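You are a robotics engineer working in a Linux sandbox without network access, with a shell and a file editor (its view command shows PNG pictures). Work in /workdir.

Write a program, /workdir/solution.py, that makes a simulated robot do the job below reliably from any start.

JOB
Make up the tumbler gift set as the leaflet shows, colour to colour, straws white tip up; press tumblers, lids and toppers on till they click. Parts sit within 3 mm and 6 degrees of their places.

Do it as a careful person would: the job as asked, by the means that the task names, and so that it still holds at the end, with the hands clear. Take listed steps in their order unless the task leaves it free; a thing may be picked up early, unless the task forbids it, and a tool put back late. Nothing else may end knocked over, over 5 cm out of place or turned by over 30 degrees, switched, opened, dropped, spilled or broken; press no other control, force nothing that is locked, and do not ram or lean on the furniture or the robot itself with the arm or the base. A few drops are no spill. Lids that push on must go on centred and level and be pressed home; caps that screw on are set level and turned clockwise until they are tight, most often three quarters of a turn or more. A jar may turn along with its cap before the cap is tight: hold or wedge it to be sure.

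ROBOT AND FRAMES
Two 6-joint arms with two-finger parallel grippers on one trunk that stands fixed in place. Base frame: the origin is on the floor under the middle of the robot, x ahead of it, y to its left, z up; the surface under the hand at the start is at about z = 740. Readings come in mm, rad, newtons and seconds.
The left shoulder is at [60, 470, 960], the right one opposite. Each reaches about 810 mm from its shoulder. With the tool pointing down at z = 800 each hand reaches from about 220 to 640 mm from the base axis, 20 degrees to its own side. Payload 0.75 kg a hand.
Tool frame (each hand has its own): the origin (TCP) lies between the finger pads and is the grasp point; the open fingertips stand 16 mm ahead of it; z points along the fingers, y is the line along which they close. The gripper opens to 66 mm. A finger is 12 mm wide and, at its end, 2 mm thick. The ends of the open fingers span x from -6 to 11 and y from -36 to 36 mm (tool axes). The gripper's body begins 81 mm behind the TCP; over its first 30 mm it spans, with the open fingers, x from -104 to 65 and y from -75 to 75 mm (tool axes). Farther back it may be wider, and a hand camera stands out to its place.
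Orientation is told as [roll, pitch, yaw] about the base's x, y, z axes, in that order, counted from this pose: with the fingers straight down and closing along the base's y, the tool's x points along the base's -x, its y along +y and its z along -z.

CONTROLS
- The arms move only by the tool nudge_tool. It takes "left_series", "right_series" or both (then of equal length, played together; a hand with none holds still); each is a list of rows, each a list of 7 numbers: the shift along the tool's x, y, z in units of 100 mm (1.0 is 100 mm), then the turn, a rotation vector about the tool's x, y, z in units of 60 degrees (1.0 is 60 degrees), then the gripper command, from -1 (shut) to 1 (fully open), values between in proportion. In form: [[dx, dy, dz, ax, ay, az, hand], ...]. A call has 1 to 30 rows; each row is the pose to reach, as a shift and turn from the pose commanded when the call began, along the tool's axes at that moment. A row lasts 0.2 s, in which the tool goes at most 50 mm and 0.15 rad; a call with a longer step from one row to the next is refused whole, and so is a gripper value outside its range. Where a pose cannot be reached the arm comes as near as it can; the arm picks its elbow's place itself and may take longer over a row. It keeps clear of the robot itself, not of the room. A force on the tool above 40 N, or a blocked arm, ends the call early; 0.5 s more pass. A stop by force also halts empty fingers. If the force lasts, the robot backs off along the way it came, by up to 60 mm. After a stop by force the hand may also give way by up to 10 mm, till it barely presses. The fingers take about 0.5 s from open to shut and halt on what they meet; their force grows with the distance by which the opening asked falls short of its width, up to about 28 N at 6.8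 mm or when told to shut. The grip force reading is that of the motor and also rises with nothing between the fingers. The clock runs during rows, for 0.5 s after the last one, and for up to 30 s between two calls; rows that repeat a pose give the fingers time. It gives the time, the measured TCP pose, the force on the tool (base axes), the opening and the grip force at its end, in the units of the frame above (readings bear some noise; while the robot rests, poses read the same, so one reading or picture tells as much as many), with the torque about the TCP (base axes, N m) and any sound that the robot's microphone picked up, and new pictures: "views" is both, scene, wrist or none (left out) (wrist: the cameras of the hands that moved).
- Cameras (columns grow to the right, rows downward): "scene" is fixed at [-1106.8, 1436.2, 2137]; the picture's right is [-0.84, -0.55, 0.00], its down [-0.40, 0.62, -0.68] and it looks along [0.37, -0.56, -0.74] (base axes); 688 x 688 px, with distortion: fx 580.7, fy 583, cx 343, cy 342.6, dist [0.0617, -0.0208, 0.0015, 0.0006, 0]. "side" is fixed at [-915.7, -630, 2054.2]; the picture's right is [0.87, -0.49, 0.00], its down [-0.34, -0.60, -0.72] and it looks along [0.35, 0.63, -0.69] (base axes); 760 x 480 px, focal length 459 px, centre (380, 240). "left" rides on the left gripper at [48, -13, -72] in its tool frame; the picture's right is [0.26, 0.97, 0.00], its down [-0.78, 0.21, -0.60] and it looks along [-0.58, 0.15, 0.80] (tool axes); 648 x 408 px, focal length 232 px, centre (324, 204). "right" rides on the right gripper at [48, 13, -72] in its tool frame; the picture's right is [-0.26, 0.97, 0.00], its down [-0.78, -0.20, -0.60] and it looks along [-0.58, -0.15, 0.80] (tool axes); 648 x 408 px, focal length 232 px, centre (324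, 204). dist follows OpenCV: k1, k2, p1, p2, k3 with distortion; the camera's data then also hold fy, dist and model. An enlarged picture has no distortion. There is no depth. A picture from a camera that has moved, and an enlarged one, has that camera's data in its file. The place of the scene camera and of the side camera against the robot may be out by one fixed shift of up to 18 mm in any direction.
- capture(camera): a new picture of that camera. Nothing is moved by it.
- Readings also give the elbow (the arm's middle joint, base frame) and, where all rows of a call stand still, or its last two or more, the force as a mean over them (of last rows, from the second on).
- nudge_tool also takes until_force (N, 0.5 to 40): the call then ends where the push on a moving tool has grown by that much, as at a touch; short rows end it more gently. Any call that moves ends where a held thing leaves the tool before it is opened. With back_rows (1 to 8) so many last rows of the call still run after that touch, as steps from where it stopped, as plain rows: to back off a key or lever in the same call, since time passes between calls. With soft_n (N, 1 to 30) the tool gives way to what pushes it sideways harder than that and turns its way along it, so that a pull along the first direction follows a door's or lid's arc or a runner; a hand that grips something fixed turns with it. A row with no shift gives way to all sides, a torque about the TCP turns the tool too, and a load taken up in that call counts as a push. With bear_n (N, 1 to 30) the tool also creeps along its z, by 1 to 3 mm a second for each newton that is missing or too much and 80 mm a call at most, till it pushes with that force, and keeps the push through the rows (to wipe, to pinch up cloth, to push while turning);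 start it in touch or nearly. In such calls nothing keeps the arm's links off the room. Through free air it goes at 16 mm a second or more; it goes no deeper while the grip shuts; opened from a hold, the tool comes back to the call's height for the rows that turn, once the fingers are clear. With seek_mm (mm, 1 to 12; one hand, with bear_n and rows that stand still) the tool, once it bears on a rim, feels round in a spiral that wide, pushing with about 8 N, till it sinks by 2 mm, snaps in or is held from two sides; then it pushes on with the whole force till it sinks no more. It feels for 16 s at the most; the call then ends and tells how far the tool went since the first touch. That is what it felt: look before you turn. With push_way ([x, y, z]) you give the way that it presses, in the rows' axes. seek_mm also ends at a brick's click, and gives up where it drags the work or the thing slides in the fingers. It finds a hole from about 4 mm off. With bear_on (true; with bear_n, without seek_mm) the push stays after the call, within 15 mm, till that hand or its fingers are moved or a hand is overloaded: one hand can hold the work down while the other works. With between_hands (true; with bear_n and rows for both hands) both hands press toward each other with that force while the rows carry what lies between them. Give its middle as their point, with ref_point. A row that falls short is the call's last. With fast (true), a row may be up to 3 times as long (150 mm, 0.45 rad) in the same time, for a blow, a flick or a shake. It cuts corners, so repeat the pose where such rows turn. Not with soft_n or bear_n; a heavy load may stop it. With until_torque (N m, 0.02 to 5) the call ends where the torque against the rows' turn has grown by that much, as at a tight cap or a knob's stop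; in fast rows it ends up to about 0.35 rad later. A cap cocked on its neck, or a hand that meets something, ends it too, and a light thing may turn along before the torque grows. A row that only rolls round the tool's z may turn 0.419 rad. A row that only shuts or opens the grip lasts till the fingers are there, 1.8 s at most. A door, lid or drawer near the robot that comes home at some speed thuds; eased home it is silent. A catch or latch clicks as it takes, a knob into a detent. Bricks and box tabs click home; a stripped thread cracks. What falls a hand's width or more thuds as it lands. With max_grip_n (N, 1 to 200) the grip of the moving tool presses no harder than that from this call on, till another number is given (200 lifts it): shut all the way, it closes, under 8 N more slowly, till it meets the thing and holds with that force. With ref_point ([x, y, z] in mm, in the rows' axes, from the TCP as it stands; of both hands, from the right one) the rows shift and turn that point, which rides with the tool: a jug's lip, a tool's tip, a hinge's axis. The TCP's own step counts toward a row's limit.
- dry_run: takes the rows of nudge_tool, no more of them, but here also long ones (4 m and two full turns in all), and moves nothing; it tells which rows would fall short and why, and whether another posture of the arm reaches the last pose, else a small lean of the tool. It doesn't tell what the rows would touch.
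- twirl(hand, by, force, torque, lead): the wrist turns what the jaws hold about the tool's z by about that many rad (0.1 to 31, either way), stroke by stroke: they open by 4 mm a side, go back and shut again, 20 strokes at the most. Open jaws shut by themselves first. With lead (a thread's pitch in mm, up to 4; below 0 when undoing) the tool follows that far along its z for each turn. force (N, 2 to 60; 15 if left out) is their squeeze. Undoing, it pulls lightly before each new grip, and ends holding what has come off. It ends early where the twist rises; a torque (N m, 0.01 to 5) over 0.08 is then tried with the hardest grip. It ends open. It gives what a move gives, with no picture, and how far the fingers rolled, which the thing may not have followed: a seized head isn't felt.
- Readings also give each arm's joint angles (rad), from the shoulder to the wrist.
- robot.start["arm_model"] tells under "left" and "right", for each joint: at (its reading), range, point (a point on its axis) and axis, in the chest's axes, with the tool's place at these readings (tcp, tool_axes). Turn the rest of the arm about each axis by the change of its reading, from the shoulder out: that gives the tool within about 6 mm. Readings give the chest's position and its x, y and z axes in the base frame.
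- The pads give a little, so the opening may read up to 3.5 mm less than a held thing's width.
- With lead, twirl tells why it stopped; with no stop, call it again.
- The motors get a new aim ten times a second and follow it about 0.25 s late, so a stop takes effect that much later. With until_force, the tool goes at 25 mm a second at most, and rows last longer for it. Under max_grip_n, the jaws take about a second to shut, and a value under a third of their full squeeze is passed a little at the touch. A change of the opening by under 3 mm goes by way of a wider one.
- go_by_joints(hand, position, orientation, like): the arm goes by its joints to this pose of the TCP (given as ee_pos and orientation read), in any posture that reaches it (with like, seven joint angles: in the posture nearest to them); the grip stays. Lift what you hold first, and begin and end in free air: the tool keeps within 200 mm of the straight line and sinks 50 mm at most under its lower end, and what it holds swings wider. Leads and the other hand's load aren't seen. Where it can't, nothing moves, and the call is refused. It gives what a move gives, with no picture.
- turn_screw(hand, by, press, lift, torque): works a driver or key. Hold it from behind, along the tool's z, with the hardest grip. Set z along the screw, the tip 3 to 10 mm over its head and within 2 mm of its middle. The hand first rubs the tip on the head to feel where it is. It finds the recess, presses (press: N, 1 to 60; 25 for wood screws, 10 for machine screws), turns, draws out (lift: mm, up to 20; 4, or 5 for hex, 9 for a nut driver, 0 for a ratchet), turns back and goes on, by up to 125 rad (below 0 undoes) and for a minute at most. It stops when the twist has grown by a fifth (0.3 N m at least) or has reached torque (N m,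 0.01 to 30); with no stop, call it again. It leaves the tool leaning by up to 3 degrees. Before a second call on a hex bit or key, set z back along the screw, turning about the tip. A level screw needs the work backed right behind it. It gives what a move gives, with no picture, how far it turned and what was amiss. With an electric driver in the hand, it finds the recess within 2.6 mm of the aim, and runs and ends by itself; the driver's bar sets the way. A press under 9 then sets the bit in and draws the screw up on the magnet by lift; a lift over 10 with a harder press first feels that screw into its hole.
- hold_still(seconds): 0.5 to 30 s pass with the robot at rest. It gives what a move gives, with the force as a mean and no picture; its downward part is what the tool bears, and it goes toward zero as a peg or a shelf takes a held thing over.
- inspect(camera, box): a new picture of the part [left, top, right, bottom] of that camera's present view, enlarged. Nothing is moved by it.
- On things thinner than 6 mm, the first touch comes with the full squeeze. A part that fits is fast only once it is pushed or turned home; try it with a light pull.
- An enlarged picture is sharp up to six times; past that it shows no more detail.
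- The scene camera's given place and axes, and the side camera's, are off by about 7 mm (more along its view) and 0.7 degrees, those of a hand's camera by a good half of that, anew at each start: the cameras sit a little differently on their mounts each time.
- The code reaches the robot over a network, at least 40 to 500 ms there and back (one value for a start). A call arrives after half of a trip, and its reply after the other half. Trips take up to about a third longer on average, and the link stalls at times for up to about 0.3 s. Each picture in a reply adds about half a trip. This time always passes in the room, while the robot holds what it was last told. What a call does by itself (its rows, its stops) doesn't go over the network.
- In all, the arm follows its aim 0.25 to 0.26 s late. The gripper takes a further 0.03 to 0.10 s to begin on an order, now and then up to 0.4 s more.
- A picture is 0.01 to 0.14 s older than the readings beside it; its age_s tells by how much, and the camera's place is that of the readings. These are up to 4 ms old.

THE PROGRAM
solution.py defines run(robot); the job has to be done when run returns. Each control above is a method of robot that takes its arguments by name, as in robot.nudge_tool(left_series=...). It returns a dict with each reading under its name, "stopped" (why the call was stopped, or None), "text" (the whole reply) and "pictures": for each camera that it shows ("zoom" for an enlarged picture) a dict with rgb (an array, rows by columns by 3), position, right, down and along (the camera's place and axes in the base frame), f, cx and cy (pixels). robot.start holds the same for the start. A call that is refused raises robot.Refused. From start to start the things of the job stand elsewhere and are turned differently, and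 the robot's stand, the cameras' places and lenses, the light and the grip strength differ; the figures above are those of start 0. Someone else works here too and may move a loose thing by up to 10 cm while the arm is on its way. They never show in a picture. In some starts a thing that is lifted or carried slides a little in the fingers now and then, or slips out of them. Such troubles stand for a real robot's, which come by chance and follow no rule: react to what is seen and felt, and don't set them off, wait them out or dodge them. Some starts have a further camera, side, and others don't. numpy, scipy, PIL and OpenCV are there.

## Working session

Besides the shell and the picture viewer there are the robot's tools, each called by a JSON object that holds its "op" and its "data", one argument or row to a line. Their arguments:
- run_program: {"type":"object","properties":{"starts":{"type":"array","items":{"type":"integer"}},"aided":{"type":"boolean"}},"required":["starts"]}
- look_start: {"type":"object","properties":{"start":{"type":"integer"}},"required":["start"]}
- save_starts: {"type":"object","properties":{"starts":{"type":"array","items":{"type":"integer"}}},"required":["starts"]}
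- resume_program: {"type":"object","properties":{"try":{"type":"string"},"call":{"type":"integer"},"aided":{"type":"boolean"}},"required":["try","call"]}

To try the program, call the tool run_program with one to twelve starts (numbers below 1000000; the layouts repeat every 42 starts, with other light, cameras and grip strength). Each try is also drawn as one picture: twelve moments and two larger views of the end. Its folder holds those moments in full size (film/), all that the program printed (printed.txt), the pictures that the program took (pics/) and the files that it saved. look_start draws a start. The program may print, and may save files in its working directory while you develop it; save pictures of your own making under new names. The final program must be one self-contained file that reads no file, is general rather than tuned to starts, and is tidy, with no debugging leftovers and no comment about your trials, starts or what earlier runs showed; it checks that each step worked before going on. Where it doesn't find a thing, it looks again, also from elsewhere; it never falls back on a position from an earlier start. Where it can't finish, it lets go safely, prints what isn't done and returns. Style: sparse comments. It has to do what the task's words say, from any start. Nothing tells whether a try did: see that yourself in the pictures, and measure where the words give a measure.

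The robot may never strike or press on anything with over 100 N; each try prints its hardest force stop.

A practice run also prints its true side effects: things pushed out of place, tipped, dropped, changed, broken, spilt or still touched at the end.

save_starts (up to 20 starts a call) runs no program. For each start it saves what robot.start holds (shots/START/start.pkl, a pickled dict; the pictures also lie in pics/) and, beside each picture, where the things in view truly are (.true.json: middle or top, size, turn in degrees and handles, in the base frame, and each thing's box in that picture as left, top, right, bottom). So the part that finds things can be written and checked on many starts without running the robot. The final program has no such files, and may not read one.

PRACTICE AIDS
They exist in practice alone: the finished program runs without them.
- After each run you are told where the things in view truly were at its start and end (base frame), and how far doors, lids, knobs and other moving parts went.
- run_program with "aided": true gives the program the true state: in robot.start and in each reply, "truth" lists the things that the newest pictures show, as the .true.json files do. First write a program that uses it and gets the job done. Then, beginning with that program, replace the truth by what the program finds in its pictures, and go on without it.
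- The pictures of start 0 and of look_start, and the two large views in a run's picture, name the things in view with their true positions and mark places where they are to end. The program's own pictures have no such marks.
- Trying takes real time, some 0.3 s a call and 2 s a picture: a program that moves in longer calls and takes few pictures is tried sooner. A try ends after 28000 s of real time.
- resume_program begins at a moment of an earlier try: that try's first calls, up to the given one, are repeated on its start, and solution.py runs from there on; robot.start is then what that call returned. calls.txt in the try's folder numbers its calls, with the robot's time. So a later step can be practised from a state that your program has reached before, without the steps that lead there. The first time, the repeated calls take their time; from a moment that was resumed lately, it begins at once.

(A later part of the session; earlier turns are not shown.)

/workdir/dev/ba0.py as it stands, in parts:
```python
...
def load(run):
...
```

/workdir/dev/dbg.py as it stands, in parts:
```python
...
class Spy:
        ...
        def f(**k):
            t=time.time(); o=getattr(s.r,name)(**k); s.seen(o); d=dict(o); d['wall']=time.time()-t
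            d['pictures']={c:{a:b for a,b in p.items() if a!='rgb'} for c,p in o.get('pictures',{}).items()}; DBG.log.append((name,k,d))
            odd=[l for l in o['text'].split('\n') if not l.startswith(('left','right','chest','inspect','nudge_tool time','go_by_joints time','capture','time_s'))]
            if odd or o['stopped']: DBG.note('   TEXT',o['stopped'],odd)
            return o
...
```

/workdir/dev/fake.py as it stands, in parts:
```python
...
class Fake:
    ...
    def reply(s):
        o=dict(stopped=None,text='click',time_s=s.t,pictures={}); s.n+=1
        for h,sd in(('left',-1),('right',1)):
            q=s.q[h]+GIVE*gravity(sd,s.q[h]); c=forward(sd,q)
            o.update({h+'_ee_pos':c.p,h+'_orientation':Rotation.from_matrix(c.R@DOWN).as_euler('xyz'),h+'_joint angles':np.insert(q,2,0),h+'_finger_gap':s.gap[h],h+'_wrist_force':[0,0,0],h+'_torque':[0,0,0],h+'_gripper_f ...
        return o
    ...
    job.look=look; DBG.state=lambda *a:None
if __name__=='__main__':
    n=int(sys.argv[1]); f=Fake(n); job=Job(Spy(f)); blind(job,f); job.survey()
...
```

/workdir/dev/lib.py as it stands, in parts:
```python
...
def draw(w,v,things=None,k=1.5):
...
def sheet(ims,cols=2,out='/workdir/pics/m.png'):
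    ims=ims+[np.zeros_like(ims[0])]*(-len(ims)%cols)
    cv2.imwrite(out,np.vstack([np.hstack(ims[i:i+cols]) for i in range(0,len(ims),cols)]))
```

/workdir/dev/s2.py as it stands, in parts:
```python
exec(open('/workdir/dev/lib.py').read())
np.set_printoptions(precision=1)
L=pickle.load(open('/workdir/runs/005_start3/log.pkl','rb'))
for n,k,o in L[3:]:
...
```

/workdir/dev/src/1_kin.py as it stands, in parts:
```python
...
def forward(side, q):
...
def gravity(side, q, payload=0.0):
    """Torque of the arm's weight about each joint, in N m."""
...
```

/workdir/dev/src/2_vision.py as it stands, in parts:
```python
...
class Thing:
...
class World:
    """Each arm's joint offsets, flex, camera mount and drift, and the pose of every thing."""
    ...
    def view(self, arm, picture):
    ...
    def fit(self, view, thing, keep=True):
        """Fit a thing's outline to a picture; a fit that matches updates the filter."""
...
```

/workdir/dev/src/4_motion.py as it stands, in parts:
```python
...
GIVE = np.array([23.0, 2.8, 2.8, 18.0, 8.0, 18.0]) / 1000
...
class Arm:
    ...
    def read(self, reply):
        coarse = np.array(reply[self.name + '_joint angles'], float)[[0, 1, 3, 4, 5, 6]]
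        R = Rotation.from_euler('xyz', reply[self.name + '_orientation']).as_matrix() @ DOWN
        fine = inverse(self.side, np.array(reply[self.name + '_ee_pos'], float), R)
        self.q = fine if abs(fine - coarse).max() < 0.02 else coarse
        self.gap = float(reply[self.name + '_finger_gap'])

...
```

```bash
cd /workdir; cat > dev/rep.py <<'E'
exec(open('/workdir/dev/lib.py').read())
from PIL import Image
class A: pass
class Run:
    def __init__(s,name):
        s.dir=glob.glob(f'/workdir/runs/{name}*')[0]; s.D=pickle.load(open(s.dir+'/log.pkl','rb')); s.log=s.D['log']; s.looks=dict(s.D['looks'])
        files=[f for f in sorted(glob.glob(s.dir+'/pics/*.png'),key=lambda f:int(os.path.basename(f).split('_')[0])) if not os.path.basename(f).startswith('000') and not f.endswith(('scene.png','side.png'))]
        calls=[i+1 for i,(n,k,o) in enumerate(s.log) for c in o['pictures'] if c not in('scene','side')]
        s.file=dict(zip(calls,files))
    def truth(s,n,first=False):
        T={}
        for _,k,o in s.log[:n]:
            for t in o.get('truth') or []: T[t['name']]=t
        return T
    def pic(s,n):
        p=dict(next(iter(s.log[n-1][2]['pictures'].values()))); p['rgb']=np.array(Image.open(s.file[n]).convert('RGB')); return p
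    def at(s,n):
        d=pickle.loads(s.looks[n]); arms=[]
        for a in d['arms']:
            b=A(); b.__dict__.update(a); arms.append(b)
        w=World(arms)
        for kind,col,i,p,R,h,seated in d['things']:
            t=Thing(kind,col,i); t.p,t.R,t.holder,t.seated=p,R,None if h is None else arms[h],seated; w.things.append(t)
        w.x,w.P=d['x'],d['P']
        return w,w.view(arms[d['arm']],s.pic(n)),[w.things[i] for i in d['want']]
if __name__=='__main__':
    r=Run(sys.argv[1]); ims=[]; raw='raw' in sys.argv; k=float(os.environ.get('K',1.2))
    for n in map(int,[a for a in sys.argv[2:] if a.isdigit()]):
        w,v,ts=r.at(n); print(n,[(str(t),w.fit(v,t)) for t in ts])
        im=draw(w,v,ts,k) if not raw else cv2.resize(np.clip(v.image,0,255).astype(np.uint8),None,fx=k,fy=k,interpolation=cv2.INTER_CUBIC)[::-1,::-1,::-1].copy()
        im=cv2.resize(im,(int(648*k),int(408*k))); cv2.putText(im,str(n),(5,20),0,.7,(0,255,255),2); ims.append(im)
    sheet(ims,int(os.environ.get('C',2)))
E
python3 dev/rep.py 007 76 79 110 112 133 135
```

```text
76 [('teal tumbler', Fit(seen=245, share=np.float64(0.5836734693877551), surprise=np.float64(0.8299879739158242)))]
79 [('teal tumbler', Fit(seen=203, share=np.float64(0.5714285714285714), surprise=np.float64(1.575900264054639)))]
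110 [('purple tumbler', Fit(seen=164, share=np.float64(0.6707317073170732), surprise=np.float64(7.402794175906959))), ('purple boot', Fit(seen=0, share=0.0, surprise=0.0))]
112 [('purple tumbler', Fit(seen=160, share=np.float64(0.625), surprise=np.float64(0.11405504351658051))), ('purple boot', Fit(seen=0, share=0.0, surprise=0.0))]
133 [('teal lid', Fit(seen=62, share=np.float64(0.9516129032258065), surprise=np.float64(0.027215023640008086))), ('teal tumbler', Fit(seen=153, share=np.float64(0.4117647058823529), surprise=np.float64(4.480427741751989)))]
135 [('teal lid', Fit(seen=61, share=np.float64(0.9344262295081968), surprise=np.float64(0.009785513730000769))), ('teal tumbler', Fit(seen=141, share=np.float64(0.3475177304964539), surprise=np.float64(4.1499722240547)))]
```

View /workdir/pics/m.png

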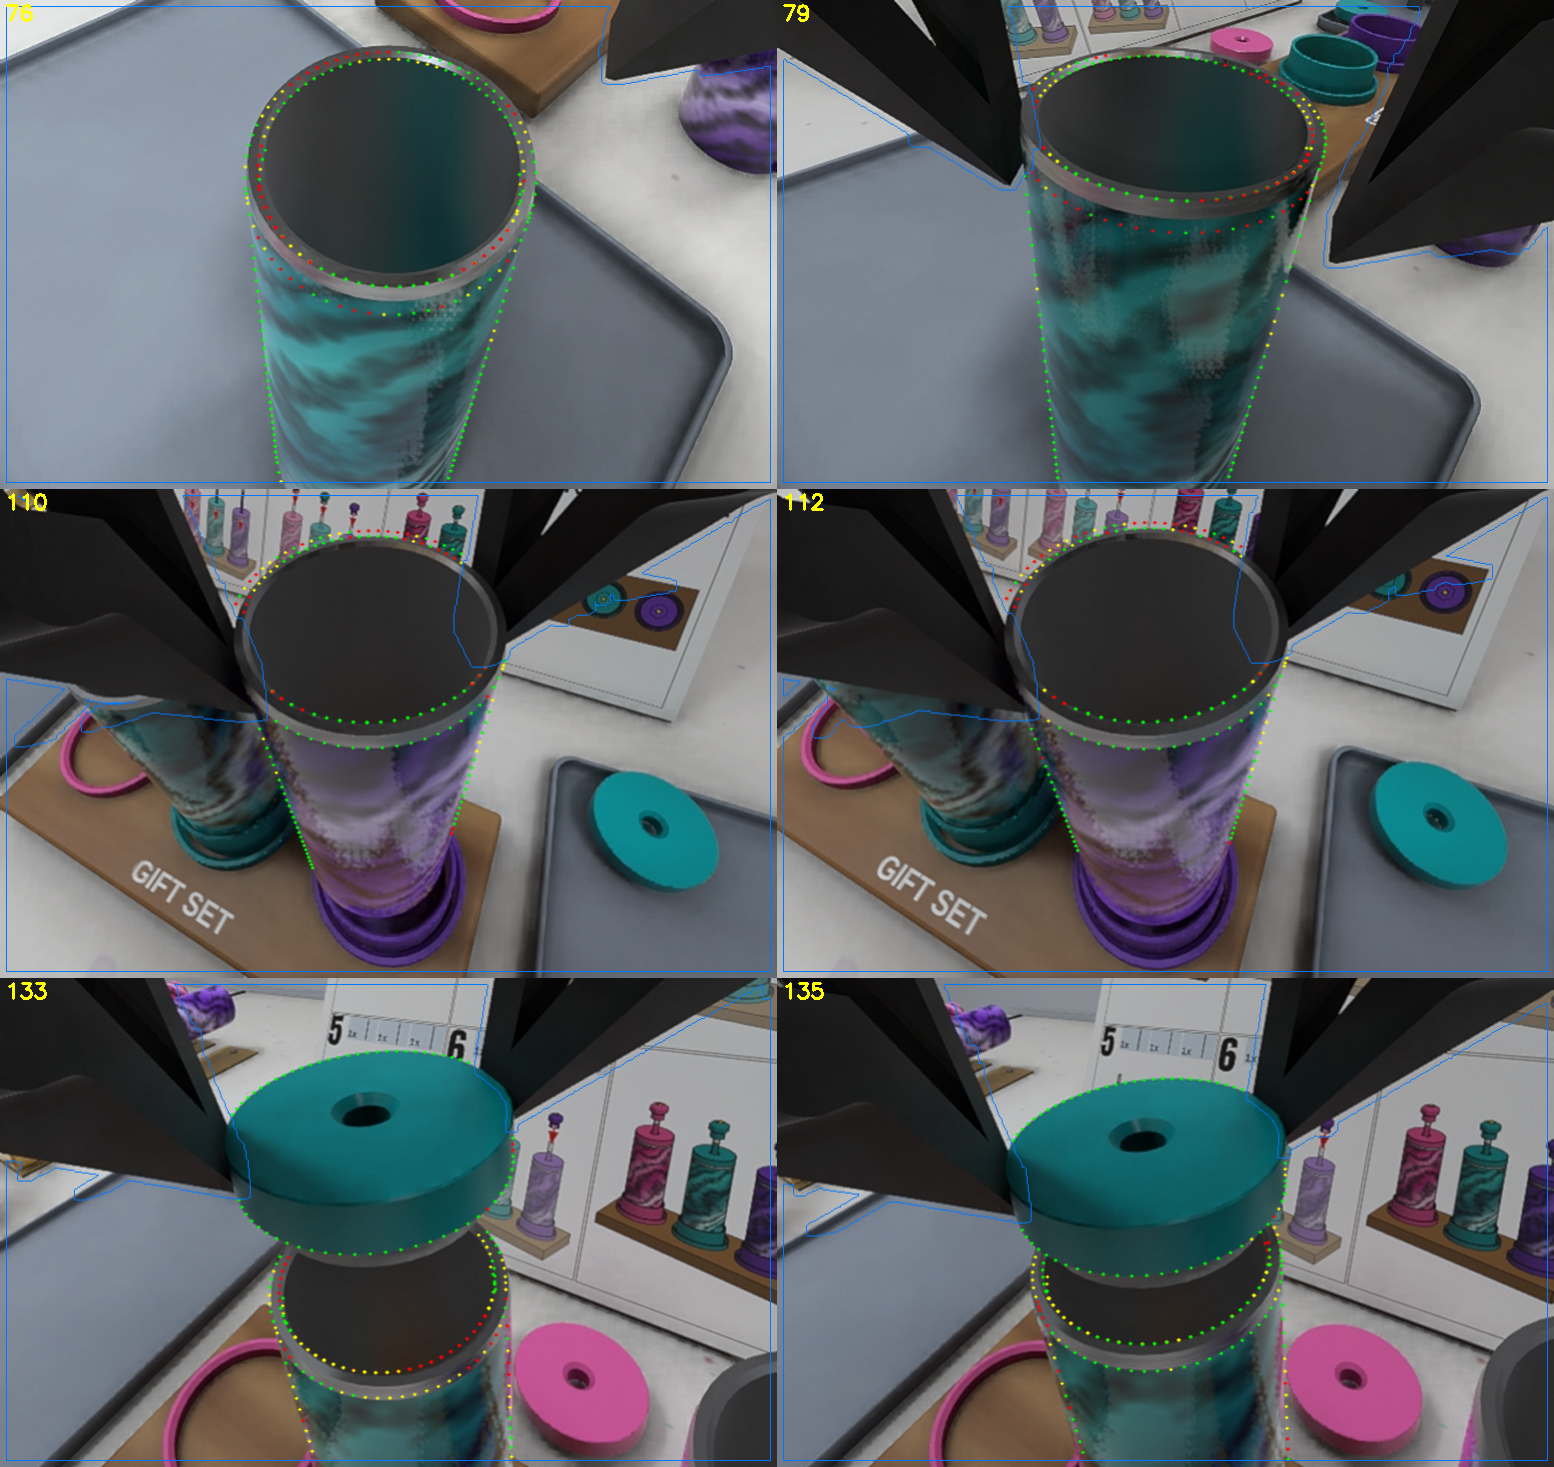

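```bash
cd /workdir; K=1.5 python3 dev/rep.py 007 raw 76 103 133 161 31 60 >/dev/null; cp pics/m.png pics/a.png;  K=1.5 python3 dev/rep.py 007 raw 217 220 228 204 184 196 >/dev/null
```

```text
(no output)
```

View /workdir/pics/a.png

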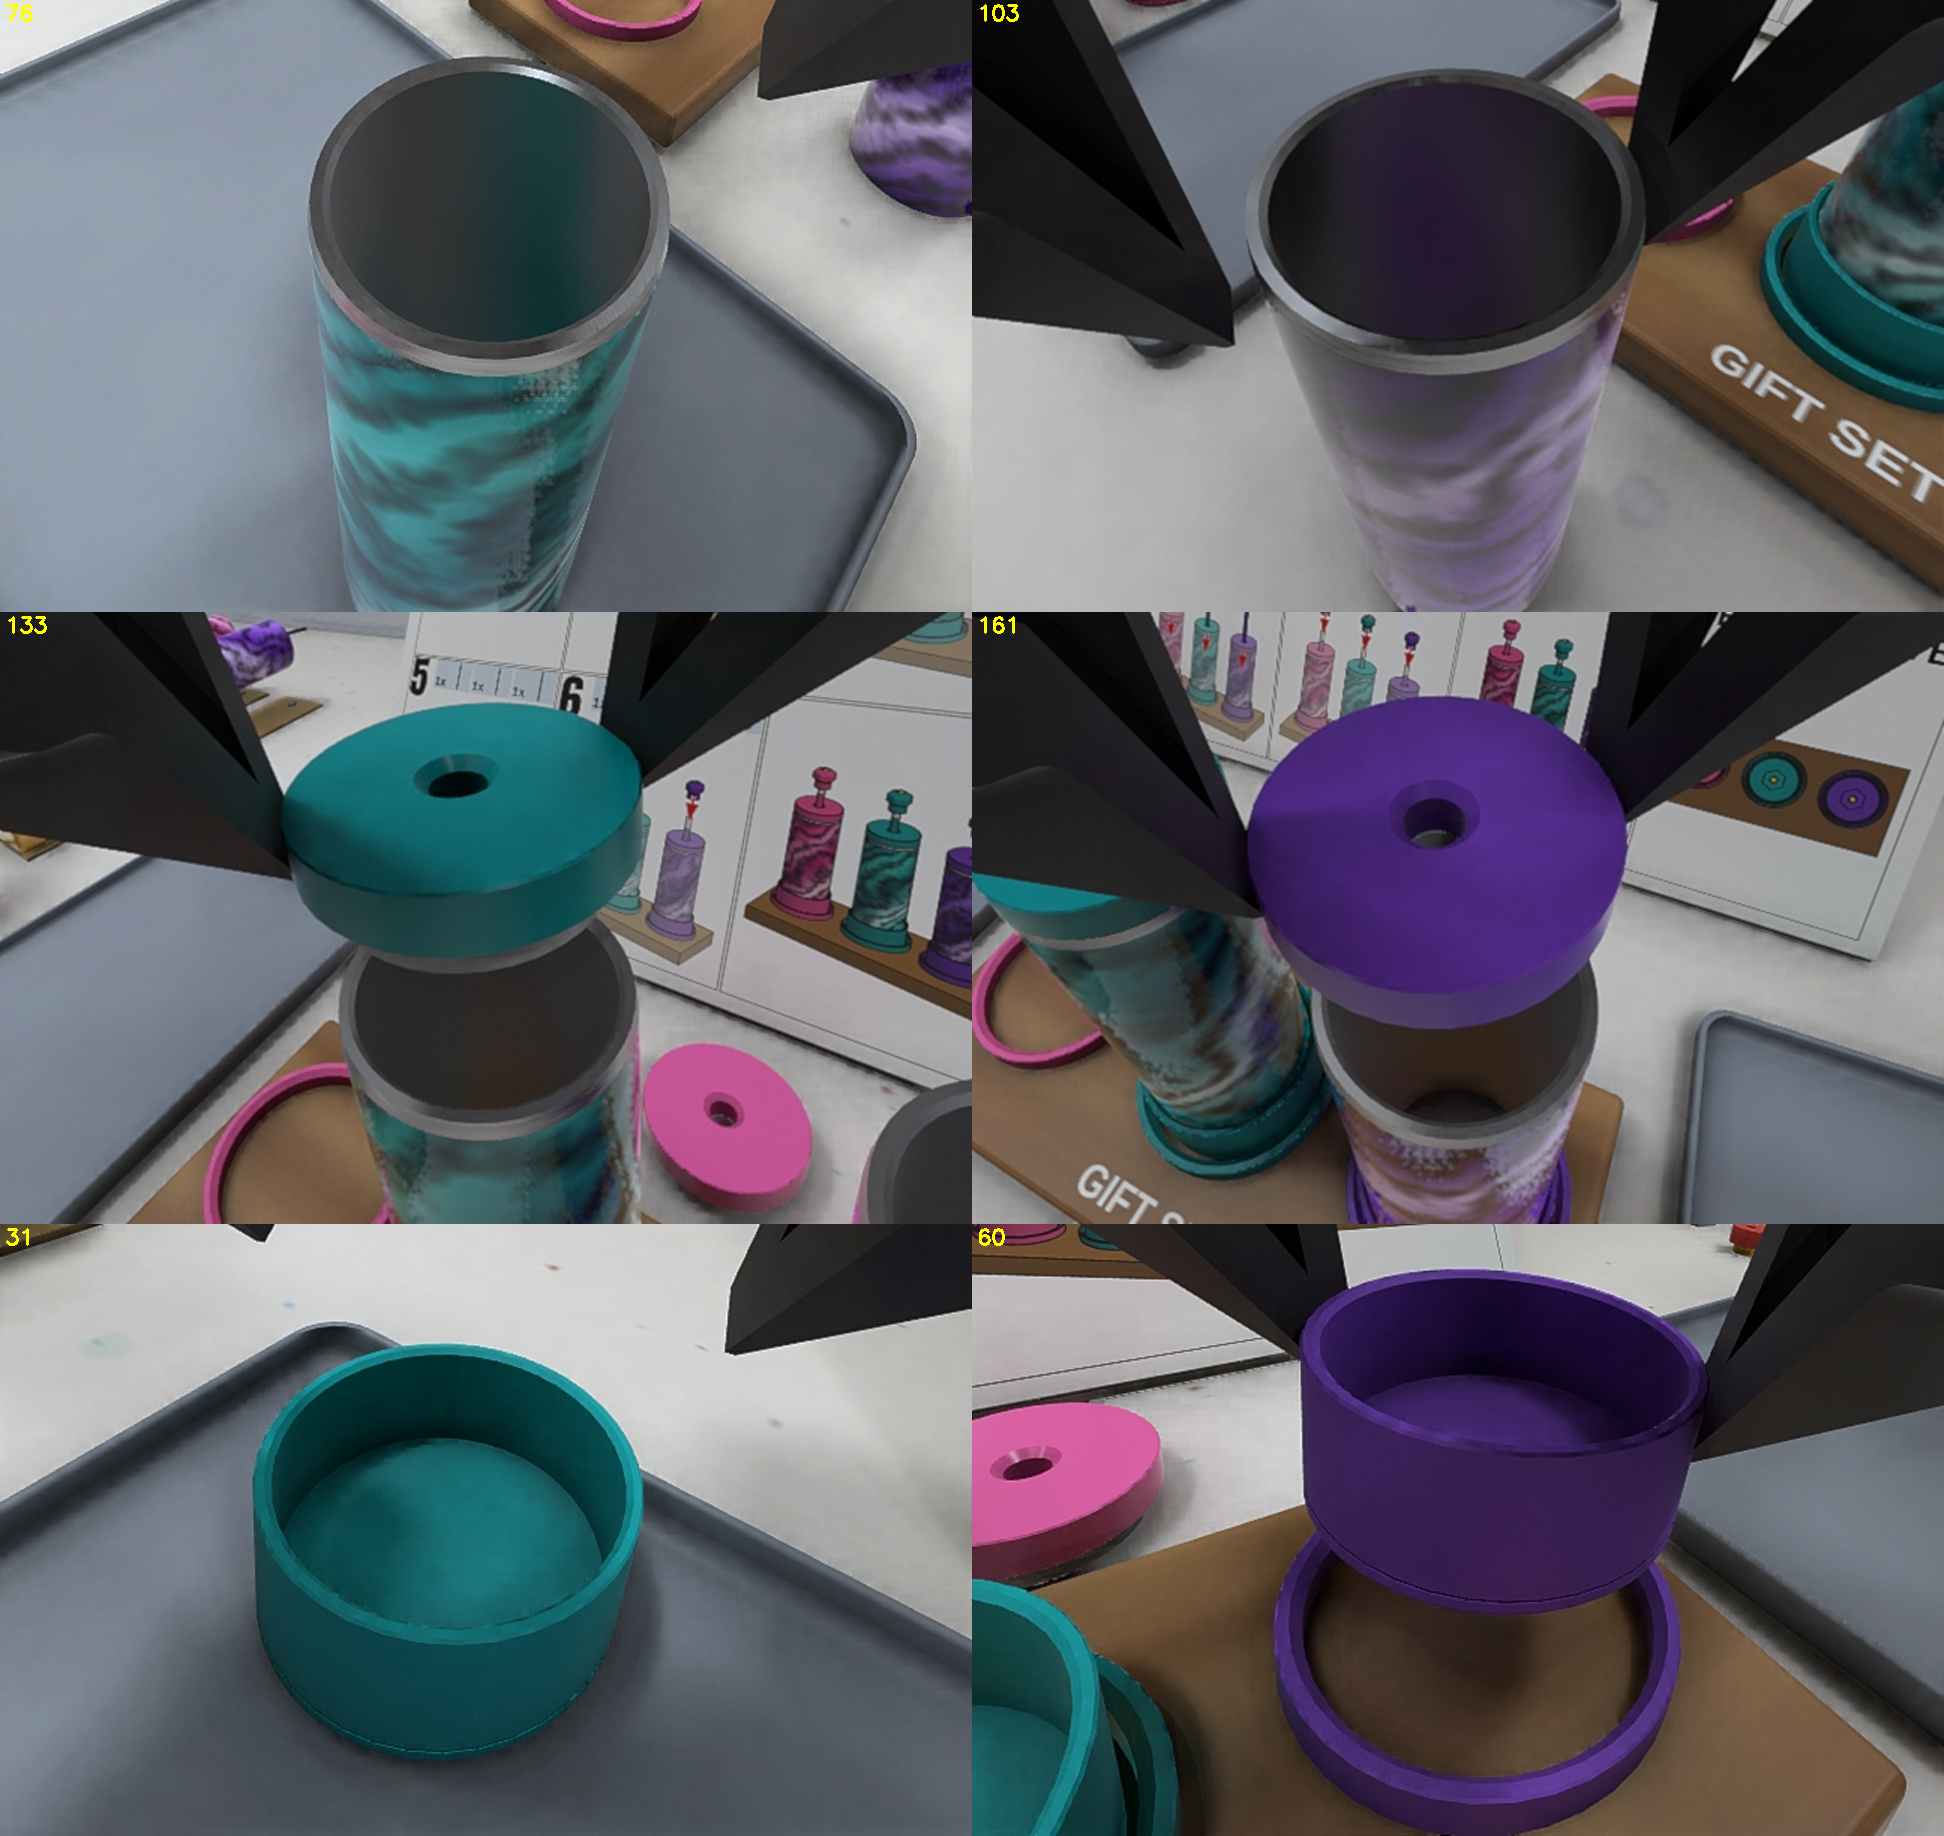

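View /workdir/pics/m.png

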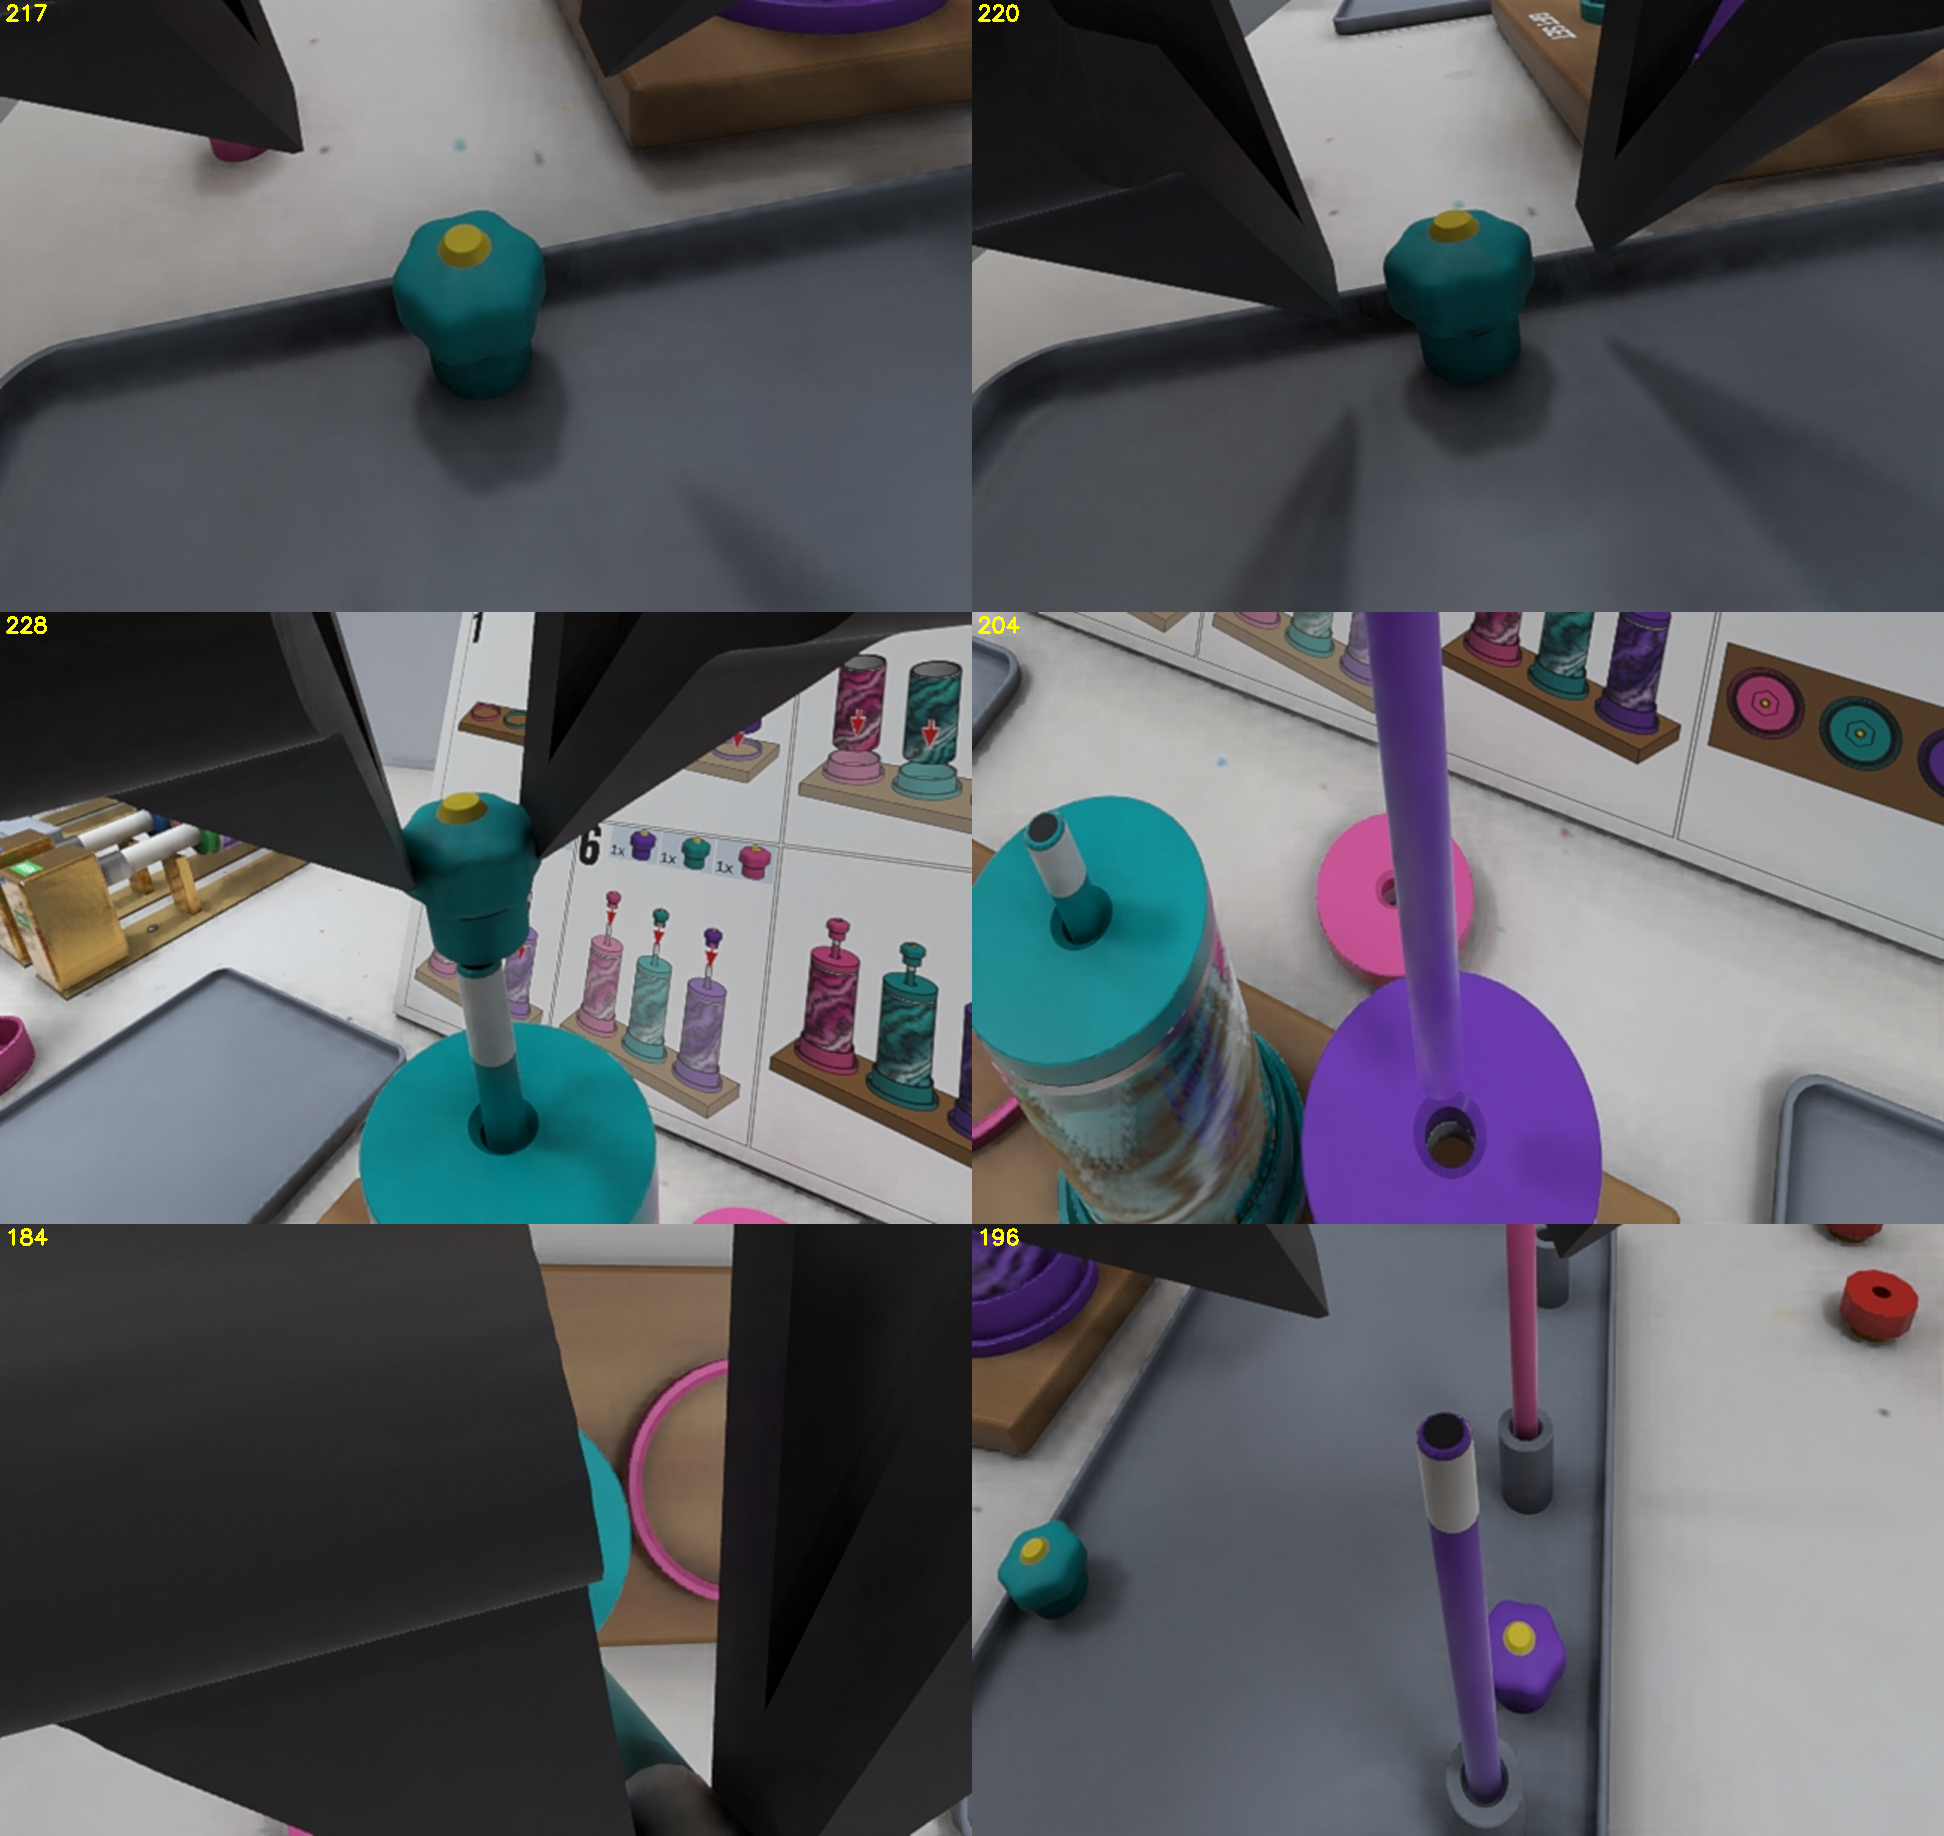

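```bash
cd /workdir; cat > dev/s3.py <<'E'
exec(open('/workdir/dev/lib.py').read())
D=pickle.load(open(glob.glob(f'/workdir/runs/{sys.argv[1]}*')[0]+'/log.pkl','rb'))
np.set_printoptions(precision=0,linewidth=220,formatter={'float':lambda x:f'{x:5.1f}'})
for s in D['servos']:
    if not s['free']: continue
    if s['side']!=int(sys.argv[2]): continue
    q=s['q']; g=gravity(s['side'],q,s['payload']); last=s['path'][-1]-(s['path'][-4] if len(s['path'])>3 else s['before'])
    c=forward(s['side'],s['path'][-1]); c2=forward(s['side'],q)
    print(f"{s['n']:3d} {len(s['path']):2d}",'mv',np.clip(1000*(s['path'][-1]-s['before']),-99,99),''.join('-0+'[int(w)+1] for w in s['way'][-1]),'u',1000*(s['cmd'][-1]-q+GIVE*g),'err',1000*(q-s['path'][-1]),'mm',c2.p-c.p,'g',g[1:3])
E
python3 dev/s3.py 007 1 | cut -c1-220
```

```text
  3  9 mv [-99.0 -99.0  99.0   1.7 -82.0 -99.0] --++-- u [ -6.6  -5.6   2.3   2.4  -0.7  -3.8] err [  2.8  -3.5   3.7   0.1  -2.3   0.8] mm [ -0.6   0.9  -0.1] g [  3.3   3.5]
 17 15 mv [ 99.0  99.0 -99.0  80.1  99.0 -99.0] ++-++- u [  3.8  17.7 -10.9   0.6   8.2  -3.9] err [ -0.4  -2.5   4.3   1.8  -4.9   0.4] mm [  0.1   0.3   0.2] g [  8.1   3.4]
 19  9 mv [ 99.0 -96.4  99.0 -99.0 -99.0  99.0] +-+--+ u [  4.9 -12.0   1.5  -0.7  -4.0   4.4] err [ -1.2   0.3   1.4  -2.1   3.2  -1.6] mm [  0.4  -1.3  -0.7] g [  7.8   3.5]
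 21  9 mv [-99.0 -11.5  15.7  31.8 -27.8 -99.0] --++-- u [ -4.8 -10.3   9.1   2.4  -7.6  -4.2] err [ -0.6  -1.6  -7.1  -0.9   4.7   0.6] mm [  0.1  -0.5   3.0] g [  7.8   3.5]
 23  8 mv [-99.0 -99.0  99.0  30.1 -74.5 -99.0] --++-- u [ -3.4 -15.6   7.3   3.7  -1.7  -5.7] err [ -1.6   5.6  -0.7  -1.5  -4.3   1.7] mm [  1.4  -1.0  -2.5] g [  7.1   3.5]
 25  9 mv [ 67.3 -99.0  99.0  -0.6 -99.0  99.0] +-+--+ u [  4.0  -6.3   5.6  -2.4  -7.9   3.4] err [  0.8  -3.0   1.5   1.3   4.7   0.1] mm [ -1.5   0.3   0.4] g [  3.4   3.5]
 27 12 mv [ 99.0  99.0 -99.0  -2.2  45.0 -99.0] ++--+- u [  5.2  10.1  -6.6  -0.4   7.2  -4.4] err [ -1.0   3.2  -2.0  -1.5  -2.0  -0.7] mm [  1.3   0.0  -0.6] g [  5.2   3.5]
 29 10 mv [-99.0 -99.0  99.0   2.7  67.2  99.0] --++++ u [ -4.3  -6.9   5.6  -0.2   6.7   4.2] err [  0.4  -0.8   0.9   3.3  -0.2  -0.6] mm [ -0.2   0.8  -0.0] g [  3.3   3.5]
 99 21 mv [ 99.0  99.0 -99.0  -9.5 -99.0  90.5] ++---+ u [  2.4  13.7  -3.4   1.7  -9.0   1.7] err [  2.4   1.8  -4.0  -3.1   3.1   2.3] mm [ -0.7   0.5   0.1] g [  8.7   3.6]
101  5 mv [  0.2  -2.6  90.9   6.2 -92.2   1.3] 0+++-+ u [ -0.6  12.0   0.9   3.5  -4.7   2.5] err [ -0.0   2.3   5.5  -1.5  -3.3  -0.0] mm [ -0.1  -0.8  -3.2] g [  8.7   3.6]
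102  7 mv [  0.0  15.7  57.4   1.5 -77.7   0.1] 0+++-0 u [ -0.4  10.9  13.8  -1.8  -9.1   0.0] err [ -0.3   1.9 -10.8   4.3   3.3  -1.2] mm [  0.3   1.9   2.4] g [  8.8   3.6]
104  2 mv [  2.1   1.6   5.3  -6.2  -1.4   2.7] +++--+ u [  4.9  13.2   8.2   1.6 -10.8   3.5] err [ -1.7  -1.7   1.7  -2.7   2.8  -1.1] mm [  0.9  -1.4   0.3] g [  8.8   3.6]
105  2 mv [  1.7   1.7  -1.7   2.7  -2.8   1.1] ++-+-+ u [  3.5   8.2   3.4   3.9  -7.6   0.2] err [  0.8   4.5  -7.7  -2.0  -2.1   3.0] mm [  0.7   1.7  -0.1] g [  8.8   3.6]
109 20 mv [-99.0 -99.0  99.0   4.5  -9.2  21.9] ++++-- u [  5.0   1.4  18.1  -3.0 -10.9  -0.1] err [ -1.2   8.7  -8.1   5.7   2.4  -5.1] mm [  0.6   1.0  -2.3] g [  9.0   4.1]
111  5 mv [  0.3  21.0   9.0 -14.5 -19.8   6.7] 0++--+ u [  0.3  13.9   5.4  -4.1 -10.3   4.4] err [ -0.2  -9.6   9.8   2.5   0.3  -2.4] mm [ -1.7  -1.0   2.2] g [  9.0   4.1]
113  4 mv [  0.8  11.5   8.3  -3.6 -20.3   2.6] +++--+ u [  4.3  14.0   6.4   0.6 -10.1   3.1] err [  0.4  -3.4   2.5  -3.1  -0.1   0.5] mm [ -0.0  -0.6   1.1] g [  9.1   4.1]
121  9 mv [  0.0 -20.4 -99.0   0.4  99.0  -1.5] 0--++- u [  0.3 -13.6  -7.4   0.9  10.1  -3.1] err [ -0.3  -0.1   7.5  -0.2  -4.4   1.5] mm [ -0.3  -0.6  -2.3] g [  8.2   3.6]
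124 14 mv [-99.0 -47.6  99.0 -99.0 -99.0  99.0] 0++--+ u [ -2.1  12.5  12.4  -3.0 -13.8   1.5] err [  2.2  -1.6  -6.2   1.8   4.4   1.5] mm [  0.9   1.8   2.6] g [  7.5   3.1]
126  6 mv [  1.5  47.3  16.8 -57.6 -53.4  62.2] +++--+ u [  2.7  13.4   7.8 -11.7  -5.5  12.9] err [  1.6  -1.4   2.4   9.7  -6.8 -10.8] mm [ -0.9   2.0   0.3] g [  7.5   2.9]
127  4 mv [ -1.6  30.0  -4.0 -40.6 -16.7  44.5] -+---+ u [ -4.2  11.8  -4.7 -12.5  -4.5  17.0] err [ -0.3   1.2   0.5   6.7  -3.4  -8.0] mm [ -0.3   0.4  -0.8] g [  7.6   2.9]
132 14 mv [ 99.0 -29.4 -99.0  99.0  99.0 -99.0] ++-++- u [  2.6  13.5  -4.9   3.2   3.8  -5.4] err [  0.7  -0.5   0.4  -8.0   5.6   5.4] mm [ -0.1  -1.3  -0.5] g [  8.2   3.8]
134  5 mv [ -1.8  14.2  31.4   7.7 -49.5  -4.6] -+++-- u [ -4.6   9.9  15.7   7.2  -9.1  -6.9] err [  0.2   3.6  -7.2  -6.8   2.5   3.4] mm [  1.4   0.3   0.4] g [  8.3   3.8]
136  3 mv [  0.2   3.1  15.6   7.6 -18.1  -4.2] 0+++-- u [ -0.7  13.1   9.6   8.8 -12.1 -11.3] err [ -0.2  -2.0   3.5  -4.0   3.9   5.6] mm [ -0.5  -1.5  -0.6] g [  8.3   3.8]
137  2 mv [  0.2   2.0  -3.5   4.0  -3.9  -5.6] 0+-+-- u [ -0.1  11.1  -2.7   3.4  -6.4  -6.9] err [ -0.7   1.4  -1.5   3.9  -4.3  -2.4] mm [  0.6   0.8   0.2] g [  8.3   3.8]
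138  2 mv [  0.7  -1.4   1.5  -3.9   4.3   2.4] +-+-++ u [  2.7 -16.2   6.2  -6.6   8.3   8.7] err [  0.2   2.4   4.9  -1.2  -2.9   3.8] mm [ -0.5  -0.6  -3.2] g [  8.3   3.8]
139  2 mv [ -0.2  -2.4  -4.9   1.2   2.9  -3.8] 0--++- u [ -0.8 -16.6  -6.8  10.9   5.9 -12.7] err [ -0.1   1.2   2.8  -5.9   1.4   4.4] mm [  0.0  -1.3  -2.1] g [  8.3   3.8]
140  2 mv [  0.1  -1.2  -2.8   5.9  -1.4  -4.4] 0--+-- u [ -0.6 -17.0  -1.2   0.2  -7.2  -5.1] err [ -0.3   0.9  -4.7   8.5  -0.5  -6.1] mm [  0.0   1.5   1.4] g [  8.3   3.8]
148  7 mv [  0.0 -26.9 -67.5  -2.1  94.4   3.1] 0---++ u [ -0.5 -16.1  -7.7  -2.6   4.1   3.4] err [ -0.4  -0.4   4.8  -4.9   2.4   6.8] mm [ -0.2  -1.7  -2.0] g [  8.1   3.7]
151 26 mv [-99.0 -99.0  99.0  99.0 -99.0 -99.0] 0+++-- u [ -2.2  11.9   5.9  -0.6  -6.3  -3.4] err [  1.2  -4.1   1.6   4.6  -1.4  -4.9] mm [  0.4   0.9   1.4] g [  5.7   2.5]
153  6 mv [ -1.8  63.3  15.7  17.3 -71.4 -24.6] -+++-- u [ -2.2  11.5   5.2   2.4 -10.7  -8.0] err [ -2.4  -0.9   1.3  -1.4   3.9   2.9] mm [ -1.2  -0.9  -0.0] g [  5.8   2.3]
154  4 mv [  2.4  34.7  -0.1  14.3 -37.7 -18.5] ++-+-- u [  4.7  12.1  -7.2   4.6  -3.0  -6.9] err [ -1.6  -0.9   0.9  -2.7  -6.3  -0.1] mm [  0.9  -1.3   0.2] g [  5.9   2.2]
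156  2 mv [  1.0   2.1  -0.5   3.5   5.3  -1.4] ++-++- u [  4.5  10.8  -6.0   2.7   5.8  -4.9] err [ -0.3   1.1  -0.9   1.0  -0.3  -2.0] mm [  0.3  -0.1  -0.2] g [  5.9   2.2]
160 24 mv [ 99.0  99.0 -99.0 -99.0  99.0  99.0] 0++--+ u [ -1.1   9.2  16.7   1.2 -14.5   4.8] err [  2.0   4.8 -11.1  -5.7   9.3   1.6] mm [  0.3   0.3   0.7] g [  8.2   3.7]
162  5 mv [ -4.4 -11.9  80.9   7.9 -71.2  -3.5] --++-- u [ -6.2 -19.2  13.0   3.6  -6.0  -6.2] err [  3.5   3.0  -0.2   0.3  -5.2   0.4] mm [ -0.7   2.2  -1.4] g [  8.2   3.7]
164  3 mv [ -2.6  -5.5  28.4  -2.2 -24.5   4.5] --+--+ u [ -5.9 -20.6  13.8   0.8  -8.0   1.2] err [  0.9   2.5  -0.8  -1.7   0.1   4.0] mm [ -0.1   0.2  -1.1] g [  8.1   3.6]
172  7 mv [ -0.0 -16.7 -84.4   0.3  99.0  -1.0] 0--0+- u [ -0.9 -17.1  -6.0   3.1   6.0  -5.8] err [ -0.0  -2.5   1.4  -1.0  -0.9  -0.9] mm [  0.0  -0.2   1.0] g [  8.0   3.6]
175 21 mv [-99.0  99.0 -48.8 -99.0  99.0 -99.0] 0+++-+ u [  0.1  11.1  12.5   5.3  -9.7   6.5] err [ -1.0  -0.8   0.7  -1.3   2.0  -3.7] mm [ -0.1  -0.9   0.5] g [  8.1   3.2]
177  5 mv [  3.0  12.6  61.9  11.1 -51.5  54.7] ++++-+ u [  5.0  14.6   6.3   2.8  -6.7   3.3] err [ -1.3  -3.8   6.5   2.0  -2.4   1.9] mm [ -0.6  -0.9  -0.1] g [  8.1   3.1]
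178  6 mv [  1.3  29.8  20.1   3.4 -35.1  35.3] ++++-+ u [  4.0  14.5  10.1   2.0  -5.0   8.1] err [  0.5  -1.2  -1.5   1.5  -2.5  -4.1] mm [  0.5   0.9   0.5] g [  8.1   3.1]
183 25 mv [ 99.0 -99.0 -96.3  96.5 -99.0 -99.0] 0-+--+ u [  2.2 -16.7   9.7  -1.2 -11.2   6.3] err [ -2.8  -0.1  -0.1   1.1   5.3   0.4] mm [  1.0  -2.0  -0.5] g [  7.7   3.6]
185  5 mv [  2.5  -8.8  71.2 -19.6 -53.2  43.4] +-+--+ u [  6.3 -16.2  11.5  -5.1  -4.2  10.1] err [ -2.1  -0.5  -1.9   4.2  -5.1  -3.7] mm [  0.7   0.5   1.0] g [  7.7   3.6]
187  4 mv [  2.1  -0.4  23.3 -11.4 -10.9  19.0] +0+--+ u [  6.3  -0.6   9.1  -5.0  -4.4   9.7] err [ -0.7  -0.7   1.8   1.4  -1.6  -0.9] mm [  0.1  -0.1  -0.3] g [  7.7   3.6]
192  8 mv [  0.0 -46.3 -67.2  78.4  70.6 -99.0] 0--++- u [  1.2 -14.1  -9.2  -4.3   4.8   0.2] err [ -0.7  -2.4   2.9   5.8   1.5  -4.7] mm [ -0.5  -1.0  -0.4] g [  7.7   3.6]
195 25 mv [-99.0 -99.0  99.0  99.0 -79.6  99.0] --++-+ u [ -3.1  -9.0   9.3  -0.8  -2.9   6.6] err [ -1.9  -0.2  -0.1  -1.5  -2.2   3.5] mm [  0.8  -0.6   0.2] g [  3.0   3.4]
197  5 mv [  7.4  38.7  56.6   2.1 -91.5  -4.6] ++++-- u [  6.4   7.8   9.4  -6.3  -6.6   6.0] err [ -0.1   0.7  -0.1   5.0   2.8  -8.0] mm [ -0.7   0.3  -0.4] g [  3.1   3.2]
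198  6 mv [  0.1  43.9  41.6  -0.4 -88.8   2.2] 0++--+ u [  0.7   7.9   7.2   1.1  -6.9   0.3] err [  0.6   0.3   2.1  -7.3   1.3   8.8] mm [ -0.7  -1.0  -0.9] g [  3.2   3.1]
203 16 mv [ 99.0  99.0 -99.0 -50.5  99.0  99.0] ++--++ u [  5.2  11.1  -2.4  -0.4   1.3   5.2] err [  1.2   2.2  -6.1  -2.9   3.7  -1.7] mm [ -0.0   0.1   0.6] g [  7.6   3.5]
205  5 mv [ -1.5 -41.1  99.0   0.4 -89.2   4.1] --+0-+ u [ -5.1 -12.5   3.0   1.1  -5.7   4.2] err [  1.2  -2.6   6.0  -2.2  -1.3   0.2] mm [ -0.6  -0.3  -0.6] g [  7.6   3.6]
207  3 mv [ -1.4  -8.2  34.9   1.6 -30.0   0.8] --++-+ u [ -6.1 -17.8   8.0   3.8  -1.0   2.4] err [  1.4   4.5  -3.0  -3.9  -5.1   1.8] mm [  1.3   1.2  -1.1] g [  7.6   3.6]
208  2 mv [ -1.4  -4.5   3.0   3.9   5.1  -1.8] --+++- u [ -7.2 -16.8  10.6   5.5   4.0  -0.5] err [  1.6   0.5  -3.6  -4.0  -0.4   1.9] mm [  0.3   0.4   1.1] g [  7.6   3.6]
213  8 mv [  0.0 -23.8 -99.0   1.5  99.0  -3.1] 0--++- u [ -0.5 -14.3  -6.6  -1.2   3.2  -0.8] err [ -0.3  -2.2   2.2   4.2   0.6   1.3] mm [ -0.8  -0.0   0.4] g [  7.4   3.7]
216 17 mv [-99.0 -65.8  99.0  99.0 -99.0 -99.0] 0+++-- u [ -0.3  11.6   6.6   4.3  -7.9  -2.8] err [ -0.5  -1.9   2.4  -3.0   5.1   2.5] mm [ -1.5  -0.8   0.1] g [  5.9   2.5]
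218  5 mv [  2.1  53.4  10.5  55.2 -45.6 -72.6] ++++-- u [  5.0  12.4   6.8   6.6  -4.0 -11.1] err [ -0.0  -1.4   0.6  -4.0  -2.1   9.2] mm [  0.3  -0.5   0.2] g [  6.0   2.3]
219  5 mv [  0.0  43.0  -0.9  43.0 -24.9 -59.1] 0+-+-- u [ -0.5  11.6  -5.1  -1.1  -2.8  -5.8] err [ -0.3   0.5  -1.1   5.3  -2.0  -2.1] mm [  0.9   0.6   0.3] g [  6.1   2.2]
221  2 mv [ -4.3  -3.7   8.0  -2.7   1.8  -4.8] --+-+- u [ -5.2 -11.9   7.3  -2.8   1.5  -4.9] err [ -1.4  -1.1  -0.1   2.8   1.8  -1.6] mm [  0.3   0.0   0.7] g [  6.0   2.2]
225 22 mv [ 99.0  99.0 -99.0 -99.0  99.0  99.0] 0+++-- u [  0.3  13.2   1.0   3.8  -1.9  -4.5] err [ -0.5   0.8   6.3  -2.9  -1.9  -1.0] mm [ -0.0  -1.1  -2.9] g [  7.8   3.8]
227  5 mv [ -0.6  -0.0  59.7   0.9 -82.2  -0.9] -+++-- u [ -4.4  14.0   7.1   1.5   1.4  -1.8] err [ -1.3  -0.6  -3.9   0.6  -3.9  -3.0] mm [  1.5   0.5   2.5] g [  7.8   3.8]
229  4 mv [  1.8   4.5  17.0   0.7 -12.1   4.2] ++++-+ u [  5.4  19.7  14.8   7.9   3.7   0.2] err [  0.0  -5.9  -9.0  -6.0  -3.6   1.8] mm [  2.1   1.2   8.0] g [  7.8   3.8]
230  3 mv [ -0.0   5.9   9.0   6.0   3.6  -1.8] 0++++- u [  0.2  24.1  20.5   4.3   2.2  -3.3] err [  0.0  -6.4  -8.9   1.2   1.8   0.2] mm [  0.8   1.2   7.6] g [  7.8   3.8]
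231  3 mv [ -0.0   6.4   8.9  -1.2  -1.8  -0.2] 0++--0 u [  0.3  28.4  21.4   0.7   9.1  -2.1] err [ -0.0  -6.6  -4.0   0.1  -7.9   0.9] mm [  1.3   1.4   6.9] g [  7.8   3.8]
232  3 mv [  0.0   6.6   4.0  -0.1   7.9  -0.9] 0++0+- u [  0.4  32.8  25.1  -1.0  11.1  -2.1] err [ -0.1  -6.7  -5.1   3.7  -4.7  -1.2] mm [  0.8   1.5   7.0] g [  7.8   3.8]
233  3 mv [  0.1   6.7   5.1  -3.7   4.7   1.2] 0++-++ u [  0.6  37.8  25.2  -3.3  15.5   2.7] err [ -0.3  -7.4  -1.9   4.1  -7.2  -1.7] mm [  0.7   1.2   6.4] g [  7.8   3.8]
```

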